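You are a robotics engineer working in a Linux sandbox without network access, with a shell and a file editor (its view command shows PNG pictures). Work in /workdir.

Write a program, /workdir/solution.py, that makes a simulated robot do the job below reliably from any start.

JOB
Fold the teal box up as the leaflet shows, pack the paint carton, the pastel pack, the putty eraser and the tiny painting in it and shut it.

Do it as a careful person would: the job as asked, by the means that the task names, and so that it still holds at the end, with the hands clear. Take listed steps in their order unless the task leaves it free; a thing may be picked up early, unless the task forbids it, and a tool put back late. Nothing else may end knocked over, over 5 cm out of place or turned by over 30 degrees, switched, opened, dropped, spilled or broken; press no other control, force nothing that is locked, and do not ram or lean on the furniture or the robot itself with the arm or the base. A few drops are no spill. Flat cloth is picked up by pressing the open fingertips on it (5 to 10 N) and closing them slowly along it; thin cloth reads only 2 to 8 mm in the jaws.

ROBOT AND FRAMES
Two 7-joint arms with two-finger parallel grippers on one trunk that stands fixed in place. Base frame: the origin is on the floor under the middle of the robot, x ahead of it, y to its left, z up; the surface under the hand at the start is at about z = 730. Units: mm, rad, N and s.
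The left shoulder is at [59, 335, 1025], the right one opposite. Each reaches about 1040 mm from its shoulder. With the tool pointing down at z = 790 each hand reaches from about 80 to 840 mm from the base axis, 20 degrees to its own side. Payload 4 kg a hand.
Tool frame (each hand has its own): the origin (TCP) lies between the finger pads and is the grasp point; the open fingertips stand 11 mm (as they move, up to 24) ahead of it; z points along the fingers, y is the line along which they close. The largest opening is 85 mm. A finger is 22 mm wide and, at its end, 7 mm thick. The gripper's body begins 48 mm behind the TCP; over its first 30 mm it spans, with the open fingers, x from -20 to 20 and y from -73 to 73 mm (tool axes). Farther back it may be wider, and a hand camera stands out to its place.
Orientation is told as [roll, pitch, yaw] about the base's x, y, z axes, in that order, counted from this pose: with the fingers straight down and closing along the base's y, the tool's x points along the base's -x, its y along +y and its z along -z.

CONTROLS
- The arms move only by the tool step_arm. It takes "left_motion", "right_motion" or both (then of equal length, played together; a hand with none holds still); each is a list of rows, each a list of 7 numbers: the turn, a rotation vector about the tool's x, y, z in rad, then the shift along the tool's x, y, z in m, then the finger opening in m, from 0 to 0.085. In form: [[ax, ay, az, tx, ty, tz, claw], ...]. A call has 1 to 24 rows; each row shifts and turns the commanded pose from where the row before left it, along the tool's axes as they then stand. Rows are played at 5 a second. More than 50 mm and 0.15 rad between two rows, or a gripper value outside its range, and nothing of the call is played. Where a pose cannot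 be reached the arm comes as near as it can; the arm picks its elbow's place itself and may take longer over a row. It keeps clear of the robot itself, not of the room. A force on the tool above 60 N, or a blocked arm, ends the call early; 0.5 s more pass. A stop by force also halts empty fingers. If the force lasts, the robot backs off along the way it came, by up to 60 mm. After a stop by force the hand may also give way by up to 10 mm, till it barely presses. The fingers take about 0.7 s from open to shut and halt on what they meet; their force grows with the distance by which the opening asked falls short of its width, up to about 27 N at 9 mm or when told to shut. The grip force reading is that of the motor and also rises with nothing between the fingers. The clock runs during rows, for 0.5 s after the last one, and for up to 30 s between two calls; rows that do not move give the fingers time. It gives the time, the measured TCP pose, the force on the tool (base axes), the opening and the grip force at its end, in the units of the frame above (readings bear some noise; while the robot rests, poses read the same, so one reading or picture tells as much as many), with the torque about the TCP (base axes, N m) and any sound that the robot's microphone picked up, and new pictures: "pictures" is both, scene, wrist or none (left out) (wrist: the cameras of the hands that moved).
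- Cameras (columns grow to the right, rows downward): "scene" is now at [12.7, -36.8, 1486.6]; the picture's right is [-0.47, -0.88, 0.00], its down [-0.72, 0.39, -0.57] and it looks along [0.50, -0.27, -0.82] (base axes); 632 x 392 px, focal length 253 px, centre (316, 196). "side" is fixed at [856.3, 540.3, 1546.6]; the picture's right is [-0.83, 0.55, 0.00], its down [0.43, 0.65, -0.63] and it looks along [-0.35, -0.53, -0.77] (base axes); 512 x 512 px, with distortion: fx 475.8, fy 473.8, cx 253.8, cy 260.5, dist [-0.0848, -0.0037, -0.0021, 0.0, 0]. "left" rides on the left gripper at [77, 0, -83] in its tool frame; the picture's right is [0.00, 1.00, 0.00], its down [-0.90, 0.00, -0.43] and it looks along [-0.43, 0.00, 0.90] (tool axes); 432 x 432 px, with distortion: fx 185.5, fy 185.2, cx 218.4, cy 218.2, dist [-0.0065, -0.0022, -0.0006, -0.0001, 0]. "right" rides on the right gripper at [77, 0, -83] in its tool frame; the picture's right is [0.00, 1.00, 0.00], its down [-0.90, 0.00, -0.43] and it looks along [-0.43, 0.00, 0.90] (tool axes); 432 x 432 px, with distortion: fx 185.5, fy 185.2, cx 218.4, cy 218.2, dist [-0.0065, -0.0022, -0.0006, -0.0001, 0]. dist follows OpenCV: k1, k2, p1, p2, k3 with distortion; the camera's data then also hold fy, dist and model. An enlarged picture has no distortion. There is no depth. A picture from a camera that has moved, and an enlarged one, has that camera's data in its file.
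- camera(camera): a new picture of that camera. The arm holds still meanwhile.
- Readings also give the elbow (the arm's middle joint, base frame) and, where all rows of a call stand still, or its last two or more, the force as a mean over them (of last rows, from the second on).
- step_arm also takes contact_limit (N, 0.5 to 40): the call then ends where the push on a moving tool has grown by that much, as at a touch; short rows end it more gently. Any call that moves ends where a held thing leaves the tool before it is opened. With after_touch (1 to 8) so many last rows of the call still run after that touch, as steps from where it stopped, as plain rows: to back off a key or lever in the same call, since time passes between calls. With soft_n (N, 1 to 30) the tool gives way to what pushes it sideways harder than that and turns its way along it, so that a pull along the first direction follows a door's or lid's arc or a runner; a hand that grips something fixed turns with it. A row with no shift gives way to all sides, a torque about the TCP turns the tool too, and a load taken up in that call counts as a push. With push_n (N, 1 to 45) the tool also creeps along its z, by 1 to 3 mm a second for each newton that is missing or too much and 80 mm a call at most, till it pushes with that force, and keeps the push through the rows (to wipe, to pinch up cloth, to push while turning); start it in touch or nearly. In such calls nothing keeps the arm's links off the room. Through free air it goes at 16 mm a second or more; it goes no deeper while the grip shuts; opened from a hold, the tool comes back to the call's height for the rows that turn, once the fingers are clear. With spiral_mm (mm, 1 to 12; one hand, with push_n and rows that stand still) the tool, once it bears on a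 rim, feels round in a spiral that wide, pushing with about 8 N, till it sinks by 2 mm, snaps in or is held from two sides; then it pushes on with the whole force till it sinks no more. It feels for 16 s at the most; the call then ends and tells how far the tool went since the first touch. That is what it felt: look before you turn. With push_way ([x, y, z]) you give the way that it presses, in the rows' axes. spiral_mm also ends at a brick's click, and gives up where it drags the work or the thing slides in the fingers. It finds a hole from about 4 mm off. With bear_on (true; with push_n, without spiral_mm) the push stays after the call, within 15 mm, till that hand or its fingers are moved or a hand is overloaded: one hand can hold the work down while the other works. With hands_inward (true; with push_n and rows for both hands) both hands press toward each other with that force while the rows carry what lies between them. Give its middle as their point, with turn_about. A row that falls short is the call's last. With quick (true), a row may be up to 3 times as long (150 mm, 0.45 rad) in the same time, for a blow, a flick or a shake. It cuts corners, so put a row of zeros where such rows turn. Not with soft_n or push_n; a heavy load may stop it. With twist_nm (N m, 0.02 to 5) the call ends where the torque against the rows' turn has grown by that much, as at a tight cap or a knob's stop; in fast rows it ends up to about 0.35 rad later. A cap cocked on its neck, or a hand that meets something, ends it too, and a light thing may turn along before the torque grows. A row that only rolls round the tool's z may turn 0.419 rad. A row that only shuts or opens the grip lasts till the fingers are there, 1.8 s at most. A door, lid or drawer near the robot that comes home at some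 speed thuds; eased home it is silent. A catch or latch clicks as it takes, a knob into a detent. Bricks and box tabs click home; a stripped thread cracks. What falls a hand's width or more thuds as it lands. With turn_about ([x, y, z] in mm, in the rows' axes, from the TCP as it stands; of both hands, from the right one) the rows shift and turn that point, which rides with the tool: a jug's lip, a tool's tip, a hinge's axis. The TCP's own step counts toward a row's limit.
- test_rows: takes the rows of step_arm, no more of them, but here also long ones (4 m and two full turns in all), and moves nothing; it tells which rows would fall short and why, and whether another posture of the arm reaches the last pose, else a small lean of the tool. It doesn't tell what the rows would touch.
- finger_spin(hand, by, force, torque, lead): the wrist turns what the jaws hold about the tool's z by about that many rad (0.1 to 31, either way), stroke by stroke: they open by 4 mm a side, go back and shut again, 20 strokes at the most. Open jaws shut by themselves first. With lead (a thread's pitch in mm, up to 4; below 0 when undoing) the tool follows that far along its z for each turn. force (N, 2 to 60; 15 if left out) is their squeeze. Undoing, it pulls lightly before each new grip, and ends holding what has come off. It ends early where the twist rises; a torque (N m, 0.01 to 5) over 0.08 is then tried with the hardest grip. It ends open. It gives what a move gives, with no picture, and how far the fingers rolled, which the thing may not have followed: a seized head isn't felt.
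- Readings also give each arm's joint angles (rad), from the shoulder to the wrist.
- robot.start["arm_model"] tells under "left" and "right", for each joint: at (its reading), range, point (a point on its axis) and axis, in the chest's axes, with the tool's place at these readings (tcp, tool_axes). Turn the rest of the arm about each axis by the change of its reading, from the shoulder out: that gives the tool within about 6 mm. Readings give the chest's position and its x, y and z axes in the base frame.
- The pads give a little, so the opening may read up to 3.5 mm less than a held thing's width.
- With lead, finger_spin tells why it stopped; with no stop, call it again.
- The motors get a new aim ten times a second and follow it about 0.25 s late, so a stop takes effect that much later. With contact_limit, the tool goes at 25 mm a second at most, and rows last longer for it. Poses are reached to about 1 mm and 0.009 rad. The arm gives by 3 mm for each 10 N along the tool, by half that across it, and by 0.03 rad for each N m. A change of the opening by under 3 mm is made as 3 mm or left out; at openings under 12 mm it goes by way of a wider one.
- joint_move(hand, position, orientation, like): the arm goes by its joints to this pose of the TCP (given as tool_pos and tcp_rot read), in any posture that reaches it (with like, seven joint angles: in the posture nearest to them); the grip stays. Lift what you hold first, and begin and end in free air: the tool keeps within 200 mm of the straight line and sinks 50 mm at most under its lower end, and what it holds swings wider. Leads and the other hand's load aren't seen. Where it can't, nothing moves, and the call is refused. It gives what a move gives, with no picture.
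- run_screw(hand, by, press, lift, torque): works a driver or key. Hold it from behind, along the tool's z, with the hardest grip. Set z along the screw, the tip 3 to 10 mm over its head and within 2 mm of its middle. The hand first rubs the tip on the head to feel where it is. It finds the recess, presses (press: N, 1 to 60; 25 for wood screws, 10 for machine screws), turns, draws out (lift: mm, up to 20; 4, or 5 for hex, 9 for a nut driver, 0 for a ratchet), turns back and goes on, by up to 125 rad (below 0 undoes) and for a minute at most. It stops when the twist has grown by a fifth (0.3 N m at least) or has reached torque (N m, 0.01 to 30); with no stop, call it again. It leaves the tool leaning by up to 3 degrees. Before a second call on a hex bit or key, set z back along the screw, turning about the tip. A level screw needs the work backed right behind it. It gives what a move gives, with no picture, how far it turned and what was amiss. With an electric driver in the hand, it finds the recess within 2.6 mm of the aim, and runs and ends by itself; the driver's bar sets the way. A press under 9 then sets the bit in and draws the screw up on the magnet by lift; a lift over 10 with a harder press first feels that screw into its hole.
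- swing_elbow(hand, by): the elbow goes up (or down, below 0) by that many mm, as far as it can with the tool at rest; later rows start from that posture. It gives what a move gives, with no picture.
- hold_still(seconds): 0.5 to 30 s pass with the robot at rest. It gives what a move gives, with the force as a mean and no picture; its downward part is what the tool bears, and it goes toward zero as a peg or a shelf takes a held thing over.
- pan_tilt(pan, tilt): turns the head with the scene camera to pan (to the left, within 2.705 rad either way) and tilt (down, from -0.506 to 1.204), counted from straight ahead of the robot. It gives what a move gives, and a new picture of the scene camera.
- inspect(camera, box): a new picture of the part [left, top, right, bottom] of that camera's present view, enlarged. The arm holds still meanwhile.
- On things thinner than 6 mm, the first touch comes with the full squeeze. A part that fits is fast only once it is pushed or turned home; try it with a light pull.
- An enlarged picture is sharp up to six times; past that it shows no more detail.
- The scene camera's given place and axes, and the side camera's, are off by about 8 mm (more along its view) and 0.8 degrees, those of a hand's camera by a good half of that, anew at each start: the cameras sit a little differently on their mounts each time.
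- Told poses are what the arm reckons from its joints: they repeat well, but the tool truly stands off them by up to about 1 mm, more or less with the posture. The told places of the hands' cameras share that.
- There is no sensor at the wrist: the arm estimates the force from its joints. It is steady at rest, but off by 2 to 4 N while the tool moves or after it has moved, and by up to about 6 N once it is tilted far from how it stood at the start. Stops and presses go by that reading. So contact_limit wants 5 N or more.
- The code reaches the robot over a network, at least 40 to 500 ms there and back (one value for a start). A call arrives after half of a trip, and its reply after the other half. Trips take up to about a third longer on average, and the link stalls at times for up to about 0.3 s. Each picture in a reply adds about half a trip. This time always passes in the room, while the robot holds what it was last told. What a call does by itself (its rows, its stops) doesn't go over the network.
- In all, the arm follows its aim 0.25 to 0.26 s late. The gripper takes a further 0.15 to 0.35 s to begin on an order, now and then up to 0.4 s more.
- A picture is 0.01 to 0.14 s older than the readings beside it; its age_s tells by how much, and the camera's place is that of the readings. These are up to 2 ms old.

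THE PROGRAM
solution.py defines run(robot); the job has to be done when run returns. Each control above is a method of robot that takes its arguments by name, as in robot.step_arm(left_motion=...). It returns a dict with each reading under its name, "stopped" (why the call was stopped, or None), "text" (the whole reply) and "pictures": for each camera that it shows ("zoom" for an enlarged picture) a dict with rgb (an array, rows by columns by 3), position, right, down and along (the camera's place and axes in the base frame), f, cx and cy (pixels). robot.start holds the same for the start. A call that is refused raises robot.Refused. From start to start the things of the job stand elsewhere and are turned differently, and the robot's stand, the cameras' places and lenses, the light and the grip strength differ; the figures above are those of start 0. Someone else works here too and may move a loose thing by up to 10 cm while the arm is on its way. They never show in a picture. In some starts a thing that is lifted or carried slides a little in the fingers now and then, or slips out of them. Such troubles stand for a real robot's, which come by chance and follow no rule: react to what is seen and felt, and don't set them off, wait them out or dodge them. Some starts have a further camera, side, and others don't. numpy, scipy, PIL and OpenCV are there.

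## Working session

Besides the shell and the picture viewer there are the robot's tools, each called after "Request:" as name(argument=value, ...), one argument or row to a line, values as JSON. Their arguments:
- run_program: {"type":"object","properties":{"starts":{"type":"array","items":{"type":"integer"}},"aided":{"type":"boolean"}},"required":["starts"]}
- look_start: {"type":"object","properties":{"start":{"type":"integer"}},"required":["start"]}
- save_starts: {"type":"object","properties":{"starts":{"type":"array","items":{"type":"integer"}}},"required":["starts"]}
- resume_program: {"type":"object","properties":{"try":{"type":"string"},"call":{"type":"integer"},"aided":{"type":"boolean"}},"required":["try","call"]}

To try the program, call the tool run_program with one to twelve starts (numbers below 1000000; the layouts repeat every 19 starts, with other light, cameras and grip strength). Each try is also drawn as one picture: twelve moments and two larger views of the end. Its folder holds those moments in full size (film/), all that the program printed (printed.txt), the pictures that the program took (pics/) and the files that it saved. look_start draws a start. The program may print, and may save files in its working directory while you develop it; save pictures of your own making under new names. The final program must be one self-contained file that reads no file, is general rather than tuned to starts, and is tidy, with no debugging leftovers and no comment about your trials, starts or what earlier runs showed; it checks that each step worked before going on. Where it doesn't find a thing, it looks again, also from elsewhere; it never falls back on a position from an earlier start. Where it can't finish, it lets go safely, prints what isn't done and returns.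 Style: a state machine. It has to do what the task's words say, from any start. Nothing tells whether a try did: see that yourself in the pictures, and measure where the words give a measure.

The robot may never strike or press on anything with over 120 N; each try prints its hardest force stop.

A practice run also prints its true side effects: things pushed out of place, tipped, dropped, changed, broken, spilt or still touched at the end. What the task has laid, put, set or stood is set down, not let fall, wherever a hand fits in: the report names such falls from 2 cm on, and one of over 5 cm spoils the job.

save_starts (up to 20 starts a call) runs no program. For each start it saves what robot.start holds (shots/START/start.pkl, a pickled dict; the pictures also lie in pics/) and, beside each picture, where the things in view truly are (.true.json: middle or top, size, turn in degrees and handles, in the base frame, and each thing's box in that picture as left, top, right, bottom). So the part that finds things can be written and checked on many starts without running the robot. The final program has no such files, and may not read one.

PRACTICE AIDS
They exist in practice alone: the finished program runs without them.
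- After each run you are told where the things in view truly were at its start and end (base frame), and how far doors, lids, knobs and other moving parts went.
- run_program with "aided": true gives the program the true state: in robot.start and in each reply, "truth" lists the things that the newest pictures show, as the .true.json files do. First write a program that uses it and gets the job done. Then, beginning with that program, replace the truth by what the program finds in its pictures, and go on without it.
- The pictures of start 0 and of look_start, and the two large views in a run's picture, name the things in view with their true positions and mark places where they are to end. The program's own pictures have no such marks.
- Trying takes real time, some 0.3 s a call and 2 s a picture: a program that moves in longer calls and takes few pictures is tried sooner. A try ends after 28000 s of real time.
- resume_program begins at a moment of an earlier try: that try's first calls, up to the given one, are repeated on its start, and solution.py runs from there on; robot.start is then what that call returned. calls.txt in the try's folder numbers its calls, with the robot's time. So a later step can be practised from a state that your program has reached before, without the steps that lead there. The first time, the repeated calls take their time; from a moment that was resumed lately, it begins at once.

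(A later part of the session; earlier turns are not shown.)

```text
truly, at the start (base frame, mm): teal box middle [599.0, 22.0, 731.0], turned 12.0 degrees; paint carton middle [458.0, -424.0, 740.0], turned -99.0 degrees; teal box inside top [599.0, 24.0, 733.0], turned 12.0 degrees; pastel pack middle [465.0, -272.0, 739.0], turned 24.0 degrees; putty eraser middle [353.0, -44.0, 738.0], turned -130.0 degrees; tiny painting middle [599.0, -314.0, 738.0], turned 41.0 degrees; teal box back wall middle [577.0, 125.0, 731.0], turned to -0.0 degrees (shut 90.0, open 0.0); teal box left back ear middle [454.0, 98.0, 731.0], turned to 0.0 degrees (shut 90.0, open 0.0); teal box left side middle [476.0, -4.0, 731.0], turned to 0.0 degrees (shut 90.0, open 0.0); teal box lid middle [556.0, 224.0, 731.0], turned to 0.0 degrees (shut 90.0, open 0.0); teal box left lid wing middle [442.0, 202.0, 731.0], turned to 0.0 degrees (shut 90.0, open 0.0); teal box right back ear middle [700.0, 151.0, 731.0], turned to 0.0 degrees (shut 90.0, open 0.0); teal box front wall middle [621.0, -82.0, 731.0], turned to -0.0 degrees (shut 90.0, open 0.0); teal box right side middle [722.0, 48.0, 731.0], turned to 0.0 degrees (shut 90.0, open 0.0); teal box left front ear middle [499.0, -110.0, 731.0], turned to -0.0 degrees (shut 90.0, open 0.0); teal box wall top middle [627.0, -108.0, 731.0], turned to -0.0 degrees (shut 90.0, open 0.0)
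truly, at the end (base frame, mm): teal box middle [490.0, 115.0, 731.0], turned -1.0 degrees; paint carton middle [434.0, 117.0, 743.0], turned 89.0 degrees; teal box inside top [490.0, 117.0, 733.0], turned -1.0 degrees; pastel pack middle [491.0, 95.0, 742.0], turned -91.0 degrees; putty eraser middle [491.0, 156.0, 741.0], turned 179.0 degrees; tiny painting middle [549.0, 114.0, 741.0], turned 89.0 degrees; teal box wall top middle [488.0, 37.0, 780.0], turned to 86.6 degrees (shut 90.0, open 0.0); teal box front wall middle [488.0, 33.0, 756.0], turned to 89.4 degrees (shut 90.0, open 0.0); teal box inner wall middle [489.0, 40.0, 756.0], turned to 92.5 degrees (shut 90.0, open 0.0); teal box lid flap middle [489.0, 45.0, 755.0], turned to 85.3 degrees (shut 90.0, open 0.0); teal box right front ear middle [561.0, 35.0, 756.0], turned to 89.6 degrees (shut 90.0, open 0.0); teal box left front ear middle [416.0, 38.0, 756.0], turned to 89.6 degrees (shut 90.0, open 0.0); teal box lid middle [490.0, 122.0, 777.0], turned to 94.4 degrees (shut 90.0, open 0.0); teal box right side middle [592.0, 113.0, 756.0], turned to 89.5 degrees (shut 90.0, open 0.0); teal box right lid wing middle [587.0, 118.0, 758.0], turned to 89.8 degrees (shut 90.0, open 0.0); teal box left side middle [388.0, 117.0, 756.0], turned to 89.5 degrees (shut 90.0, open 0.0)
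truly, parts that move: teal box back wall turns from 90 (shut) to 0 (open) degrees: -0 at the start, -1.2 to 90.5 on the way, 87.5 at the end; teal box left back ear turns from 90 (shut) to 0 (open) degrees: 0 at the start, -28 to 148.4 on the way, 89.5 at the end; teal box left side turns from 90 (shut) to 0 (open) degrees: 0 at the start, 0 to 146.7 on the way, 89.5 at the end; teal box lid turns from 90 (shut) to 0 (open) degrees: 0 at the start, -0.5 to 94.4 on the way, 94.4 at the end; teal box left lid wing turns from 90 (shut) to 0 (open) degrees: 0 at the start, 0 to 150.2 on the way, 89.4 at the end; teal box right back ear turns from 90 (shut) to 0 (open) degrees: 0 at the start, -17.7 to 146.7 on the way, 89.5 at the end; teal box front wall turns from 90 (shut) to 0 (open) degrees: -0 at the start, -0.1 to 90.7 on the way, 89.4 at the end; teal box right side turns from 90 (shut) to 0 (open) degrees: 0 at the start, 0 to 142.4 on the way, 89.5 at the end

start 1487: the program ran to its end; ended at 1298 s after 439 calls; force stops 0; side effects: none; picture: runs/083_start1487/film.png
truly, at the start (base frame, mm): teal box middle [590.0, -10.0, 731.0], turned -4.0 degrees; paint carton middle [646.0, -318.0, 740.0], turned 36.0 degrees; teal box inside top [590.0, -9.0, 733.0], turned -4.0 degrees; pastel pack middle [550.0, -450.0, 739.0], turned 19.0 degrees; putty eraser middle [789.0, -275.0, 738.0], turned 154.0 degrees; tiny painting middle [781.0, -464.0, 738.0], turned -92.0 degrees; teal box left side middle [465.0, -2.0, 731.0], turned to 0.0 degrees (shut 90.0, open 0.0); teal box left back ear middle [471.0, 103.0, 731.0], turned to 0.0 degrees (shut 90.0, open 0.0); teal box left front ear middle [458.0, -109.0, 731.0], turned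 to -0.0 degrees (shut 90.0, open 0.0); teal box left lid wing middle [488.0, 206.0, 731.0], turned to 0.0 degrees (shut 90.0, open 0.0); teal box back wall middle [597.0, 95.0, 731.0], turned to -0.0 degrees (shut 90.0, open 0.0); teal box front wall middle [583.0, -116.0, 731.0], turned to -0.0 degrees (shut 90.0, open 0.0); teal box wall top middle [581.0, -143.0, 731.0], turned to -0.0 degrees (shut 90.0, open 0.0); teal box inner wall middle [580.0, -170.0, 731.0], turned to 0.0 degrees (shut 90.0, open 0.0); teal box lid middle [603.0, 196.0, 731.0], turned to 0.0 degrees (shut 90.0, open 0.0)
truly, at the end (base frame, mm): teal box middle [542.0, 72.0, 731.0], turned -2.0 degrees; paint carton middle [486.0, 74.0, 743.0], turned -92.0 degrees; teal box inside top [542.0, 74.0, 733.0], turned -2.0 degrees; pastel pack middle [543.0, 53.0, 742.0], turned -92.0 degrees; putty eraser middle [544.0, 114.0, 741.0], turned 178.0 degrees; tiny painting middle [600.0, 71.0, 741.0], turned -92.0 degrees; teal box wall top middle [540.0, -6.0, 780.0], turned to 87.2 degrees (shut 90.0, open 0.0); teal box front wall middle [540.0, -10.0, 756.0], turned to 89.4 degrees (shut 90.0, open 0.0); teal box inner wall middle [540.0, -2.0, 756.0], turned to 91.9 degrees (shut 90.0, open 0.0); teal box lid flap middle [540.0, 2.0, 757.0], turned to 86.2 degrees (shut 90.0, open 0.0); teal box right front ear middle [612.0, -8.0, 756.0], turned to 89.6 degrees (shut 90.0, open 0.0); teal box left front ear middle [467.0, -4.0, 756.0], turned to 89.6 degrees (shut 90.0, open 0.0); teal box lid middle [542.0, 79.0, 778.0], turned to 93.5 degrees (shut 90.0, open 0.0); teal box right side middle [644.0, 69.0, 756.0], turned to 89.4 degrees (shut 90.0, open 0.0); teal box right lid wing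 middle [640.0, 74.0, 760.0], turned to 87.7 degrees (shut 90.0, open 0.0); teal box left lid wing middle [445.0, 79.0, 760.0], turned to 90.2 degrees (shut 90.0, open 0.0)
truly, parts that move: teal box left side turns from 90 (shut) to 0 (open) degrees: 0 at the start, 0 to 146.8 on the way, 89.1 at the end; teal box left back ear turns from 90 (shut) to 0 (open) degrees: 0 at the start, -28.5 to 147.3 on the way, 89.4 at the end; teal box left front ear turns from 90 (shut) to 0 (open) degrees: -0 at the start, -28.6 to 144.7 on the way, 89.6 at the end; teal box left lid wing turns from 90 (shut) to 0 (open) degrees: 0 at the start, 0 to 152.1 on the way, 90.2 at the end; teal box back wall turns from 90 (shut) to 0 (open) degrees: -0 at the start, -1.1 to 90.8 on the way, 87.4 at the end; teal box front wall turns from 90 (shut) to 0 (open) degrees: -0 at the start, -0.1 to 90.6 on the way, 89.4 at the end; teal box wall top turns from 90 (shut) to 0 (open) degrees: -0 at the start, -0 to 89.7 on the way, 87.2 at the end; teal box inner wall turns from 90 (shut) to 0 (open) degrees: 0 at the start, 0 to 123.1 on the way, 91.9 at the end

start 1616: the program ran to its end; ended at 1163 s after 459 calls; force stops 0; side effects: none; picture: runs/083_start1616/film.png
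truly, at the start (base frame, mm): teal box middle [501.0, 121.0, 731.0], turned 147.0 degrees; paint carton middle [511.0, -327.0, 740.0], turned 153.0 degrees; teal box inside top [500.0, 120.0, 733.0], turned 147.0 degrees; pastel pack middle [509.0, -236.0, 739.0], turned -37.0 degrees; putty eraser middle [564.0, -136.0, 738.0], turned 138.0 degrees; tiny painting middle [748.0, -311.0, 738.0], turned -100.0 degrees; teal box right side middle [396.0, 189.0, 731.0], turned to 0.0 degrees (shut 90.0, open 0.0); teal box right back ear middle [339.0, 101.0, 731.0], turned to 0.0 degrees (shut 90.0, open 0.0); teal box back wall middle [444.0, 32.0, 731.0], turned to -0.0 degrees (shut 90.0, open 0.0); teal box right front ear middle [454.0, 280.0, 731.0], turned to -0.0 degrees (shut 90.0, open 0.0); teal box front wall middle [559.0, 210.0, 731.0], turned to -0.0 degrees (shut 90.0, open 0.0); teal box wall top middle [573.0, 233.0, 731.0], turned to -0.0 degrees (shut 90.0, open 0.0); teal box left lid wing middle [485.0, -117.0, 731.0], turned to 0.0 degrees (shut 90.0, open 0.0); teal box inner wall middle [588.0, 256.0, 731.0], turned to -0.0 degrees (shut 90.0, open 0.0); teal box left side middle [607.0, 53.0, 731.0], turned to 0.0 degrees (shut 90.0, open 0.0); teal box lid flap middle [338.0, -133.0, 731.0], turned to 0.0 degrees (shut 90.0, open 0.0)
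truly, at the end (base frame, mm): teal box middle [457.0, 159.0, 731.0], turned 0.0 degrees; paint carton middle [401.0, 159.0, 743.0], turned 89.0 degrees; teal box inside top [457.0, 161.0, 733.0], turned 0.0 degrees; pastel pack middle [457.0, 141.0, 742.0], turned -90.0 degrees; putty eraser middle [458.0, 200.0, 741.0], turned 180.0 degrees; tiny painting middle [514.0, 159.0, 741.0], turned -90.0 degrees; teal box wall top middle [456.0, 81.0, 780.0], turned to 86.1 degrees (shut 90.0, open 0.0); teal box front wall middle [456.0, 78.0, 756.0], turned to 89.4 degrees (shut 90.0, open 0.0); teal box inner wall middle [456.0, 85.0, 756.0], turned to 93.2 degrees (shut 90.0, open 0.0); teal box lid flap middle [456.0, 89.0, 757.0], turned to 85.8 degrees (shut 90.0, open 0.0); teal box right front ear middle [529.0, 81.0, 756.0], turned to 89.6 degrees (shut 90.0, open 0.0); teal box left front ear middle [384.0, 81.0, 756.0], turned to 89.6 degrees (shut 90.0, open 0.0); teal box lid middle [457.0, 167.0, 778.0], turned to 93.8 degrees (shut 90.0, open 0.0); teal box right side middle [558.0, 159.0, 756.0], turned to 89.4 degrees (shut 90.0, open 0.0); teal box right lid wing middle [554.0, 163.0, 759.0], turned to 89.3 degrees (shut 90.0, open 0.0); teal box left side middle [355.0, 160.0, 756.0], turned to 89.4 degrees (shut 90.0, open 0.0)
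truly, parts that move: teal box right side turns from 90 (shut) to 0 (open) degrees: 0 at the start, -0.2 to 142.2 on the way, 89.4 at the end; teal box right back ear turns from 90 (shut) to 0 (open) degrees: 0 at the start, -17.2 to 146.9 on the way, 89.4 at the end; teal box back wall turns from 90 (shut) to 0 (open) degrees: -0 at the start, -1.1 to 90.5 on the way, 87.4 at the end; teal box right front ear turns from 90 (shut) to 0 (open) degrees: -0 at the start, -17.2 to 145.5 on the way, 89.6 at the end; teal box front wall turns from 90 (shut) to 0 (open) degrees: -0 at the start, -0.1 to 90.7 on the way, 89.4 at the end; teal box wall top turns from 90 (shut) to 0 (open) degrees: -0 at the start, -0 to 89.5 on the way, 86.1 at the end; teal box left lid wing turns from 90 (shut) to 0 (open) degrees: 0 at the start, 0 to 150.2 on the way, 89.1 at the end; teal box inner wall turns from 90 (shut) to 0 (open) degrees: -0 at the start, -0 to 125.5 on the way, 93.2 at the end

start 1748: the program ran to its end; ended at 1178 s after 460 calls; force stops 0; side effects: none; picture: runs/083_start1748/film.png
truly, at the start (base frame, mm): teal box middle [501.0, 105.0, 731.0], turned -13.0 degrees; paint carton middle [368.0, -324.0, 740.0], turned 117.0 degrees; teal box inside top [501.0, 107.0, 733.0], turned -13.0 degrees; pastel pack middle [537.0, -263.0, 739.0], turned 101.0 degrees; putty eraser middle [642.0, -262.0, 738.0], turned -108.0 degrees; tiny painting middle [593.0, -140.0, 738.0], turned -158.0 degrees; teal box back wall middle [524.0, 209.0, 731.0], turned to -0.0 degrees (shut 90.0, open 0.0); teal box right back ear middle [646.0, 181.0, 731.0], turned to 0.0 degrees (shut 90.0, open 0.0); teal box right side middle [624.0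, 78.0, 731.0], turned to 0.0 degrees (shut 90.0, open 0.0); teal box left back ear middle [401.0, 235.0, 731.0], turned to 0.0 degrees (shut 90.0, open 0.0); teal box left side middle [378.0, 133.0, 731.0], turned to 0.0 degrees (shut 90.0, open 0.0); teal box lid middle [546.0, 307.0, 731.0], turned to 0.0 degrees (shut 90.0, open 0.0); teal box front wall middle [478.0, 2.0, 731.0], turned to -0.0 degrees (shut 90.0, open 0.0); teal box right lid wing middle [659.0, 285.0, 731.0], turned to 0.0 degrees (shut 90.0, open 0.0); teal box left lid wing middle [434.0, 335.0, 731.0], turned to 0.0 degrees (shut 90.0, open 0.0); teal box wall top middle [472.0, -25.0, 731.0], turned to -0.0 degrees (shut 90.0, open 0.0)
truly, at the end (base frame, mm): teal box middle [456.0, 129.0, 731.0], turned 0.0 degrees; paint carton middle [401.0, 128.0, 743.0], turned 91.0 degrees; teal box inside top [456.0, 131.0, 733.0], turned 0.0 degrees; pastel pack middle [458.0, 107.0, 742.0], turned 91.0 degrees; putty eraser middle [458.0, 173.0, 741.0], turned -180.0 degrees; tiny painting middle [515.0, 127.0, 741.0], turned -90.0 degrees; teal box wall top middle [457.0, 51.0, 780.0], turned to 86.5 degrees (shut 90.0, open 0.0); teal box front wall middle [457.0, 47.0, 756.0], turned to 89.4 degrees (shut 90.0, open 0.0); teal box inner wall middle [457.0, 54.0, 756.0], turned to 92.6 degrees (shut 90.0, open 0.0); teal box lid flap middle [456.0, 59.0, 757.0], turned to 86.1 degrees (shut 90.0, open 0.0); teal box left front ear middle [384.0, 50.0, 756.0], turned to 89.6 degrees (shut 90.0, open 0.0); teal box right front ear middle [529.0, 51.0, 756.0], turned to 89.6 degrees (shut 90.0, open 0.0); teal box lid middle [456.0, 136.0, 778.0], turned to 93.6 degrees (shut 90.0, open 0.0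); teal box left side middle [354.0, 128.0, 756.0], turned to 89.3 degrees (shut 90.0, open 0.0); teal box left lid wing middle [358.0, 133.0, 760.0], turned to 87.7 degrees (shut 90.0, open 0.0); teal box right side middle [558.0, 130.0, 756.0], turned to 89.3 degrees (shut 90.0, open 0.0)
truly, parts that move: teal box back wall turns from 90 (shut) to 0 (open) degrees: -0 at the start, -1.2 to 90.8 on the way, 87.4 at the end; teal box right back ear turns from 90 (shut) to 0 (open) degrees: 0 at the start, -19.9 to 146 on the way, 89.4 at the end; teal box right side turns from 90 (shut) to 0 (open) degrees: 0 at the start, 0 to 143.2 on the way, 89.3 at the end; teal box left back ear turns from 90 (shut) to 0 (open) degrees: 0 at the start, -27.2 to 150.6 on the way, 89.4 at the end; teal box left side turns from 90 (shut) to 0 (open) degrees: 0 at the start, 0 to 145.8 on the way, 89.3 at the end; teal box lid turns from 90 (shut) to 0 (open) degrees: 0 at the start, -0.5 to 93.6 on the way, 93.6 at the end; teal box front wall turns from 90 (shut) to 0 (open) degrees: -0 at the start, -0.1 to 90.6 on the way, 89.4 at the end; teal box right lid wing turns from 90 (shut) to 0 (open) degrees: 0 at the start, -0.2 to 154.4 on the way, 88.9 at the end

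start 1884: the program ran to its end; ended at 1121 s after 441 calls; force stops 0; side effects: none; picture: runs/083_start1884/film.png
truly, at the start (base frame, mm): teal box middle [451.0, 8.0, 731.0], turned 24.0 degrees; paint carton middle [358.0, -314.0, 740.0], turned 36.0 degrees; teal box inside top [450.0, 9.0, 733.0], turned 24.0 degrees; pastel pack middle [459.0, -351.0, 739.0], turned -179.0 degrees; putty eraser middle [597.0, -218.0, 738.0], turned 115.0 degrees; tiny painting middle [627.0, -385.0, 738.0], turned -68.0 degrees; teal box left side middle [336.0, -44.0, 731.0], turned to 0.0 degrees (shut 90.0, open 0.0); teal box left back ear middle [293.0, 53.0, 731.0], turned to 0.0 degrees (shut 90.0, open 0.0); teal box back wall middle [408.0, 104.0, 731.0], turned to -0.0 degrees (shut 90.0, open 0.0); teal box left front ear middle [380.0, -142.0, 731.0], turned to -0.0 degrees (shut 90.0, open 0.0); teal box front wall middle [494.0, -89.0, 731.0], turned to -0.0 degrees (shut 90.0, open 0.0); teal box wall top middle [505.0, -114.0, 731.0], turned to -0.0 degrees (shut 90.0, open 0.0); teal box inner wall middle [516.0, -138.0, 731.0], turned to -0.0 degrees (shut 90.0, open 0.0); teal box left lid wing middle [260.0, 152.0, 731.0], turned to 0.0 degrees (shut 90.0, open 0.0); teal box right side middle [566.0, 59.0, 731.0], turned to 0.0 degrees (shut 90.0, open 0.0); teal box lid middle [367.0, 196.0, 731.0], turned to 0.0 degrees (shut 90.0, open 0.0)
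truly, at the end (base frame, mm): teal box middle [447.0, 162.0, 731.0], turned -1.0 degrees; paint carton middle [392.0, 164.0, 743.0], turned -92.0 degrees; teal box inside top [447.0, 164.0, 733.0], turned -1.0 degrees; pastel pack middle [448.0, 141.0, 742.0], turned 89.0 degrees; putty eraser middle [450.0, 205.0, 741.0], turned -1.0 degrees; tiny painting middle [504.0, 160.0, 741.0], turned -91.0 degrees; teal box wall top middle [445.0, 84.0, 780.0], turned to 86.9 degrees (shut 90.0, open 0.0); teal box front wall middle [445.0, 81.0, 756.0], turned to 89.4 degrees (shut 90.0, open 0.0); teal box inner wall middle [445.0, 88.0, 756.0], turned to 92.3 degrees (shut 90.0, open 0.0); teal box lid flap middle [446.0, 92.0, 756.0], turned to 85.7 degrees (shut 90.0, open 0.0); teal box right front ear middle [518.0, 82.0, 756.0], turned to 89.6 degrees (shut 90.0, open 0.0); teal box left front ear middle [373.0, 86.0, 756.0], turned to 89.6 degrees (shut 90.0, open 0.0); teal box lid middle [447.0, 169.0, 777.0], turned to 94.0 degrees (shut 90.0, open 0.0); teal box right side middle [549.0, 160.0, 756.0], turned to 89.4 degrees (shut 90.0, open 0.0); teal box right lid wing middle [544.0, 165.0, 759.0], turned to 91.5 degrees (shut 90.0, open 0.0); teal box left side middle [345.0, 165.0, 756.0], turned to 89.4 degrees (shut 90.0, open 0.0)
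truly, parts that move: teal box left side turns from 90 (shut) to 0 (open) degrees: 0 at the start, -0.1 to 146.4 on the way, 89.4 at the end; teal box left back ear turns from 90 (shut) to 0 (open) degrees: 0 at the start, -27.9 to 148.2 on the way, 89.5 at the end; teal box back wall turns from 90 (shut) to 0 (open) degrees: -0 at the start, -1.2 to 90.5 on the way, 87.5 at the end; teal box left front ear turns from 90 (shut) to 0 (open) degrees: -0 at the start, -27.9 to 145.2 on the way, 89.6 at the end; teal box front wall turns from 90 (shut) to 0 (open) degrees: -0 at the start, -0.1 to 90.6 on the way, 89.4 at the end; teal box wall top turns from 90 (shut) to 0 (open) degrees: -0 at the start, -0 to 89.6 on the way, 86.9 at the end; teal box inner wall turns from 90 (shut) to 0 (open) degrees: -0 at the start, -0 to 122.1 on the way, 92.3 at the end; teal box left lid wing turns from 90 (shut) to 0 (open) degrees: 0 at the start, 0 to 148.4 on the way, 88.4 at the end

start 2021: the program ran to its end; ended at 1119 s after 433 calls; force stops 0; side effects: none; picture: runs/083_start2021/film.png
truly, at the start (base frame, mm): teal box middle [431.0, -78.0, 731.0], turned -1.0 degrees; paint carton middle [381.0, -495.0, 740.0], turned 119.0 degrees; teal box inside top [431.0, -77.0, 733.0], turned -1.0 degrees; pastel pack middle [453.0, -373.0, 739.0], turned -114.0 degrees; putty eraser middle [637.0, -299.0, 738.0], turned 6.0 degrees; tiny painting middle [626.0, -490.0, 738.0], turned -119.0 degrees; teal box right side middle [556.0, -80.0, 731.0], turned to 0.0 degrees (shut 90.0, open 0.0); teal box back wall middle [432.0, 27.0, 731.0], turned to -0.0 degrees (shut 90.0, open 0.0); teal box front wall middle [429.0, -184.0, 731.0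], turned to -0.0 degrees (shut 90.0, open 0.0); teal box wall top middle [429.0, -212.0, 731.0], turned to -0.0 degrees (shut 90.0, open 0.0); teal box right back ear middle [558.0, 25.0, 731.0], turned to 0.0 degrees (shut 90.0, open 0.0); teal box left side middle [305.0, -76.0, 731.0], turned to 0.0 degrees (shut 90.0, open 0.0); teal box right front ear middle [555.0, -188.0, 731.0], turned to -0.0 degrees (shut 90.0, open 0.0); teal box inner wall middle [428.0, -238.0, 731.0], turned to -0.0 degrees (shut 90.0, open 0.0); teal box left back ear middle [307.0, 29.0, 731.0], turned to 0.0 degrees (shut 90.0, open 0.0); teal box left front ear middle [304.0, -184.0, 731.0], turned to -0.0 degrees (shut 90.0, open 0.0)
truly, at the end (base frame, mm): teal box middle [445.0, 167.0, 731.0], turned -1.0 degrees; paint carton middle [390.0, 168.0, 743.0], turned -91.0 degrees; teal box inside top [445.0, 169.0, 733.0], turned -1.0 degrees; pastel pack middle [447.0, 148.0, 742.0], turned -91.0 degrees; putty eraser middle [446.0, 210.0, 741.0], turned -1.0 degrees; tiny painting middle [503.0, 165.0, 741.0], turned -91.0 degrees; teal box wall top middle [444.0, 89.0, 780.0], turned to 86.3 degrees (shut 90.0, open 0.0); teal box front wall middle [443.0, 85.0, 756.0], turned to 89.4 degrees (shut 90.0, open 0.0); teal box inner wall middle [444.0, 93.0, 756.0], turned to 92.8 degrees (shut 90.0, open 0.0); teal box lid flap middle [444.0, 97.0, 756.0], turned to 85.9 degrees (shut 90.0, open 0.0); teal box right front ear middle [516.0, 87.0, 756.0], turned to 89.6 degrees (shut 90.0, open 0.0); teal box left front ear middle [371.0, 91.0, 756.0], turned to 89.6 degrees (shut 90.0, open 0.0); teal box lid middle [445.0, 174.0, 778.0], turned to 93.8 degrees (shut 90.0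, open 0.0); teal box right side middle [547.0, 165.0, 756.0], turned to 89.4 degrees (shut 90.0, open 0.0); teal box right lid wing middle [543.0, 169.0, 759.0], turned to 88.0 degrees (shut 90.0, open 0.0); teal box left side middle [344.0, 170.0, 756.0], turned to 89.4 degrees (shut 90.0, open 0.0)
truly, parts that move: teal box right side turns from 90 (shut) to 0 (open) degrees: 0 at the start, 0 to 142.8 on the way, 89.4 at the end; teal box back wall turns from 90 (shut) to 0 (open) degrees: -0 at the start, -1.1 to 90.5 on the way, 87.4 at the end; teal box front wall turns from 90 (shut) to 0 (open) degrees: -0 at the start, -0.1 to 90.6 on the way, 89.4 at the end; teal box wall top turns from 90 (shut) to 0 (open) degrees: -0 at the start, -0 to 89.6 on the way, 86.3 at the end; teal box right back ear turns from 90 (shut) to 0 (open) degrees: 0 at the start, -18.8 to 148.8 on the way, 89.4 at the end; teal box left side turns from 90 (shut) to 0 (open) degrees: 0 at the start, 0 to 146.7 on the way, 89.4 at the end; teal box right front ear turns from 90 (shut) to 0 (open) degrees: -0 at the start, -18.8 to 142.1 on the way, 89.6 at the end; teal box inner wall turns from 90 (shut) to 0 (open) degrees: -0 at the start, -0 to 123.6 on the way, 92.8 at the end

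start 2159: the program ran to its end; ended at 1259 s after 450 calls; force stops 0; side effects: none; picture: runs/083_start2159/film.png
truly, at the start (base frame, mm): teal box middle [488.0, 55.0, 731.0], turned 36.0 degrees; paint carton middle [444.0, -352.0, 740.0], turned 66.0 degrees; teal box inside top [487.0, 56.0, 733.0], turned 36.0 degrees; pastel pack middle [637.0, -286.0, 739.0], turned -89.0 degrees; putty eraser middle [371.0, -162.0, 738.0], turned 95.0 degrees; tiny painting middle [467.0, -244.0, 738.0], turned -116.0 degrees; teal box right side middle [589.0, 129.0, 731.0], turned to 0.0 degrees (shut 90.0, open 0.0); teal box front wall middle [551.0, -31.0, 731.0], turned to -0.0 degrees (shut 90.0, open 0.0); teal box right front ear middle [653.0, 43.0, 731.0], turned to -0.0 degrees (shut 90.0, open 0.0); teal box wall top middle [567.0, -53.0, 731.0], turned to -0.0 degrees (shut 90.0, open 0.0); teal box inner wall middle [583.0, -74.0, 731.0], turned to -0.0 degrees (shut 90.0, open 0.0); teal box back wall middle [425.0, 140.0, 731.0], turned to -0.0 degrees (shut 90.0, open 0.0); teal box right back ear middle [526.0, 214.0, 731.0], turned to 0.0 degrees (shut 90.0, open 0.0); teal box left side middle [387.0, -20.0, 731.0], turned to 0.0 degrees (shut 90.0, open 0.0); box leaflet middle [826.0, 63.0, 863.0], turned -103.0 degrees; teal box left front ear middle [451.0, -106.0, 731.0], turned to -0.0 degrees (shut 90.0, open 0.0)
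truly, at the end (base frame, mm): teal box middle [457.0, 155.0, 731.0], turned -1.0 degrees; paint carton middle [401.0, 155.0, 743.0], turned 89.0 degrees; teal box inside top [457.0, 156.0, 733.0], turned -1.0 degrees; pastel pack middle [457.0, 134.0, 742.0], turned -91.0 degrees; putty eraser middle [460.0, 198.0, 741.0], turned 0.0 degrees; tiny painting middle [514.0, 156.0, 741.0], turned -91.0 degrees; teal box wall top middle [456.0, 76.0, 780.0], turned to 85.7 degrees (shut 90.0, open 0.0); teal box front wall middle [456.0, 73.0, 756.0], turned to 89.4 degrees (shut 90.0, open 0.0); teal box inner wall middle [456.0, 80.0, 756.0], turned to 93.5 degrees (shut 90.0, open 0.0); teal box lid flap middle [456.0, 85.0, 754.0], turned to 85.1 degrees (shut 90.0, open 0.0); teal box right front ear middle [528.0, 75.0, 756.0], turned to 89.6 degrees (shut 90.0, open 0.0); teal box left front ear middle [383.0, 77.0, 756.0], turned to 89.6 degrees (shut 90.0, open 0.0); teal box lid middle [457.0, 162.0, 777.0], turned to 94.5 degrees (shut 90.0, open 0.0); teal box right side middle [559.0, 153.0, 756.0], turned to 89.5 degrees (shut 90.0, open 0.0); teal box right lid wing middle [554.0, 158.0, 758.0], turned to 89.0 degrees (shut 90.0, open 0.0); teal box left side middle [355.0, 156.0, 756.0], turned to 89.5 degrees (shut 90.0, open 0.0)
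truly, parts that move: teal box right side turns from 90 (shut) to 0 (open) degrees: 0 at the start, -0.2 to 141.2 on the way, 89.5 at the end; teal box front wall turns from 90 (shut) to 0 (open) degrees: -0 at the start, -0.2 to 90.6 on the way, 89.4 at the end; teal box right front ear turns from 90 (shut) to 0 (open) degrees: -0 at the start, -13.8 to 144.3 on the way, 89.6 at the end; teal box wall top turns from 90 (shut) to 0 (open) degrees: -0 at the start, -0 to 89.7 on the way, 85.7 at the end; teal box inner wall turns from 90 (shut) to 0 (open) degrees: -0 at the start, -0 to 124.3 on the way, 93.5 at the end; teal box back wall turns from 90 (shut) to 0 (open) degrees: -0 at the start, -1.2 to 90.5 on the way, 87.5 at the end; teal box right back ear turns from 90 (shut) to 0 (open) degrees: 0 at the start, -13.8 to 148.6 on the way, 89.5 at the end; teal box left side turns from 90 (shut) to 0 (open) degrees: 0 at the start, -0.2 to 146.7 on the way, 89.5 at the end

start 2295: the program ran to its end; ended at 1128 s after 451 calls; force stops 0; side effects: none; picture: runs/083_start2295/film.png
truly, at the start (base frame, mm): teal box middle [435.0, 46.0, 731.0], turned 9.0 degrees; paint carton middle [352.0, -212.0, 740.0], turned 90.0 degrees; teal box inside top [435.0, 48.0, 733.0], turned 9.0 degrees; pastel pack middle [474.0, -259.0, 739.0], turned 171.0 degrees; putty eraser middle [600.0, -325.0, 738.0], turned 82.0 degrees; tiny painting middle [644.0, -217.0, 738.0], turned 165.0 degrees; teal box right back ear middle [543.0, 169.0, 731.0], turned to 0.0 degrees (shut 90.0, open 0.0); teal box right side middle [559.0, 65.0, 731.0], turned to 0.0 degrees (shut 90.0, open 0.0); teal box back wall middle [419.0, 151.0, 731.0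], turned to -0.0 degrees (shut 90.0, open 0.0); box leaflet middle [775.0, 175.0, 863.0], turned -80.0 degrees; teal box right lid wing middle [518.0, 271.0, 731.0], turned to 0.0 degrees (shut 90.0, open 0.0); teal box right front ear middle [575.0, -41.0, 731.0], turned to -0.0 degrees (shut 90.0, open 0.0); teal box lid middle [404.0, 250.0, 731.0], turned to -0.0 degrees (shut 90.0, open 0.0); teal box front wall middle [451.0, -58.0, 731.0], turned to -0.0 degrees (shut 90.0, open 0.0); teal box wall top middle [455.0, -85.0, 731.0], turned to -0.0 degrees (shut 90.0, open 0.0); teal box left back ear middle [295.0, 132.0, 731.0], turned to 0.0 degrees (shut 90.0, open 0.0)
truly, at the end (base frame, mm): teal box middle [451.0, 161.0, 731.0], turned -4.0 degrees; paint carton middle [395.0, 165.0, 743.0], turned 87.0 degrees; teal box inside top [451.0, 162.0, 733.0], turned -4.0 degrees; pastel pack middle [452.0, 141.0, 742.0], turned 86.0 degrees; putty eraser middle [453.0, 203.0, 741.0], turned -4.0 degrees; tiny painting middle [508.0, 156.0, 741.0], turned -94.0 degrees; teal box wall top middle [446.0, 82.0, 780.0], turned to 85.9 degrees (shut 90.0, open 0.0); teal box front wall middle [446.0, 79.0, 756.0], turned to 89.4 degrees (shut 90.0, open 0.0); teal box inner wall middle [446.0, 86.0, 756.0], turned to 93.5 degrees (shut 90.0, open 0.0); teal box right front ear middle [518.0, 78.0, 756.0], turned to 89.6 degrees (shut 90.0, open 0.0); teal box lid flap middle [447.0, 91.0, 754.0], turned to 84.5 degrees (shut 90.0, open 0.0); teal box left front ear middle [374.0, 87.0, 756.0], turned to 89.6 degrees (shut 90.0, open 0.0); teal box lid middle [452.0, 168.0, 776.0], turned to 94.8 degrees (shut 90.0, open 0.0); teal box right side middle [553.0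, 154.0, 756.0], turned to 89.6 degrees (shut 90.0, open 0.0); teal box right lid wing middle [549.0, 159.0, 758.0], turned to 88.3 degrees (shut 90.0, open 0.0); teal box left side middle [350.0, 167.0, 756.0], turned to 89.6 degrees (shut 90.0, open 0.0)
truly, parts that move: teal box right back ear turns from 90 (shut) to 0 (open) degrees: 0 at the start, -17 to 147.3 on the way, 89.5 at the end; teal box right side turns from 90 (shut) to 0 (open) degrees: 0 at the start, 0 to 142.2 on the way, 89.6 at the end; teal box back wall turns from 90 (shut) to 0 (open) degrees: -0 at the start, -1.2 to 90.9 on the way, 87.5 at the end; teal box right lid wing turns from 90 (shut) to 0 (open) degrees: 0 at the start, -0.1 to 148.1 on the way, 88.3 at the end; teal box right front ear turns from 90 (shut) to 0 (open) degrees: -0 at the start, -17.1 to 144.4 on the way, 89.6 at the end; teal box lid turns from 90 (shut) to 0 (open) degrees: -0 at the start, -0.5 to 94.8 on the way, 94.8 at the end; teal box front wall turns from 90 (shut) to 0 (open) degrees: -0 at the start, -0.1 to 90.6 on the way, 89.4 at the end; teal box wall top turns from 90 (shut) to 0 (open) degrees: -0 at the start, -0 to 89.8 on the way, 85.9 at the end

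start 2430: the program ran to its end; ended at 1238 s after 446 calls; force stops 0; side effects: none; picture: runs/083_start2430/film.png
truly, at the start (base frame, mm): teal box middle [571.0, 69.0, 731.0], turned 16.0 degrees; paint carton middle [435.0, -315.0, 740.0], turned -103.0 degrees; teal box inside top [571.0, 70.0, 733.0], turned 16.0 degrees; pastel pack middle [645.0, -363.0, 739.0], turned -84.0 degrees; putty eraser middle [569.0, -224.0, 738.0], turned 46.0 degrees; tiny painting middle [663.0, -177.0, 738.0], turned -21.0 degrees; teal box back wall middle [543.0, 171.0, 731.0], turned to -0.0 degrees (shut 90.0, open 0.0); teal box left back ear middle [422.0, 136.0, 731.0], turned to 0.0 degrees (shut 90.0, open 0.0); teal box lid middle [516.0, 267.0, 731.0], turned to 0.0 degrees (shut 90.0, open 0.0); teal box left side middle [451.0, 35.0, 731.0], turned to 0.0 degrees (shut 90.0, open 0.0); teal box left lid wing middle [404.0, 239.0, 731.0], turned to 0.0 degrees (shut 90.0, open 0.0); teal box right back ear middle [664.0, 204.0, 731.0], turned to 0.0 degrees (shut 90.0, open 0.0); teal box right side middle [692.0, 103.0, 731.0], turned to 0.0 degrees (shut 90.0, open 0.0); teal box right lid wing middle [626.0, 302.0, 731.0], turned to 0.0 degrees (shut 90.0, open 0.0); teal box front wall middle [600.0, -33.0, 731.0], turned to -0.0 degrees (shut 90.0, open 0.0); teal box lid flap middle [490.0, 360.0, 731.0], turned to 0.0 degrees (shut 90.0, open 0.0)
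truly, at the end (base frame, mm): teal box middle [461.0, 143.0, 731.0], turned 0.0 degrees; teal box inside top [461.0, 145.0, 733.0], turned 0.0 degrees; pastel pack middle [462.0, 123.0, 742.0], turned -89.0 degrees; putty eraser middle [462.0, 183.0, 741.0], turned 0.0 degrees; tiny painting middle [518.0, 143.0, 741.0], turned 90.0 degrees; teal box wall top middle [461.0, 65.0, 780.0], turned to 84.9 degrees (shut 90.0, open 0.0); teal box front wall middle [461.0, 62.0, 756.0], turned to 89.4 degrees (shut 90.0, open 0.0); teal box inner wall middle [461.0, 69.0, 757.0], turned to 94.3 degrees (shut 90.0, open 0.0); teal box lid flap middle [461.0, 73.0, 756.0], turned to 85.8 degrees (shut 90.0, open 0.0); teal box right front ear middle [533.0, 65.0, 756.0], turned to 89.6 degrees (shut 90.0, open 0.0); teal box left front ear middle [388.0, 65.0, 756.0], turned to 89.6 degrees (shut 90.0, open 0.0); teal box lid middle [461.0, 151.0, 778.0], turned to 93.9 degrees (shut 90.0, open 0.0); teal box right side middle [563.0, 144.0, 756.0], turned to 89.4 degrees (shut 90.0, open 0.0); teal box left side middle [359.0, 143.0, 756.0], turned to 89.4 degrees (shut 90.0, open 0.0); teal box right lid wing middle [558.0, 148.0, 759.0], turned to 88.9 degrees (shut 90.0, open 0.0); teal box left lid wing middle [363.0, 148.0, 759.0], turned to 88.2 degrees (shut 90.0, open 0.0)
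truly, parts that move: teal box back wall turns from 90 (shut) to 0 (open) degrees: -0 at the start, -0.9 to 90.5 on the way, 87.4 at the end; teal box left back ear turns from 90 (shut) to 0 (open) degrees: 0 at the start, -34.7 to 146.9 on the way, 89.4 at the end; teal box lid turns from 90 (shut) to 0 (open) degrees: 0 at the start, -0.5 to 93.9 on the way, 93.9 at the end; teal box left side turns from 90 (shut) to 0 (open) degrees: 0 at the start, 0 to 148.2 on the way, 89.4 at the end; teal box left lid wing turns from 90 (shut) to 0 (open) degrees: 0 at the start, 0 to 148.1 on the way, 88.2 at the end; teal box right back ear turns from 90 (shut) to 0 (open) degrees: 0 at the start, -13.8 to 148.7 on the way, 89.4 at the end; teal box right side turns from 90 (shut) to 0 (open) degrees: 0 at the start, 0 to 141.2 on the way, 89.4 at the end; teal box right lid wing turns from 90 (shut) to 0 (open) degrees: 0 at the start, -0.5 to 149.7 on the way, 88.9 at the end
```

```bash
cd /workdir; ls; wc -l src/*; cmp solution.py final_082.py && echo same; ls runs/083_start961; cat runs/083_start961/printed.txt
```

```text
build.sh
dev
fallback_065.py
final_082.py
info.py
info2.py
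mont.py
pics
rect.py
runs
shots
solution.py
src
src_050
src_057
src_062
src_064
src_068
src_080
src_082
start0
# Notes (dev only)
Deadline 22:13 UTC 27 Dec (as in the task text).
  288 src/a_rig.py
  152 src/b_model.py
  273 src/c_vision.py
  178 src/d_room.py
  403 src/e_folder.py
  101 src/e_packer.py
  528 src/f_job.py
 1923 total
same
calls.txt
film
film.png
pics
printed.txt
solution.py
Stopped because the box cannot be made out. Not done: shutting the box.
```

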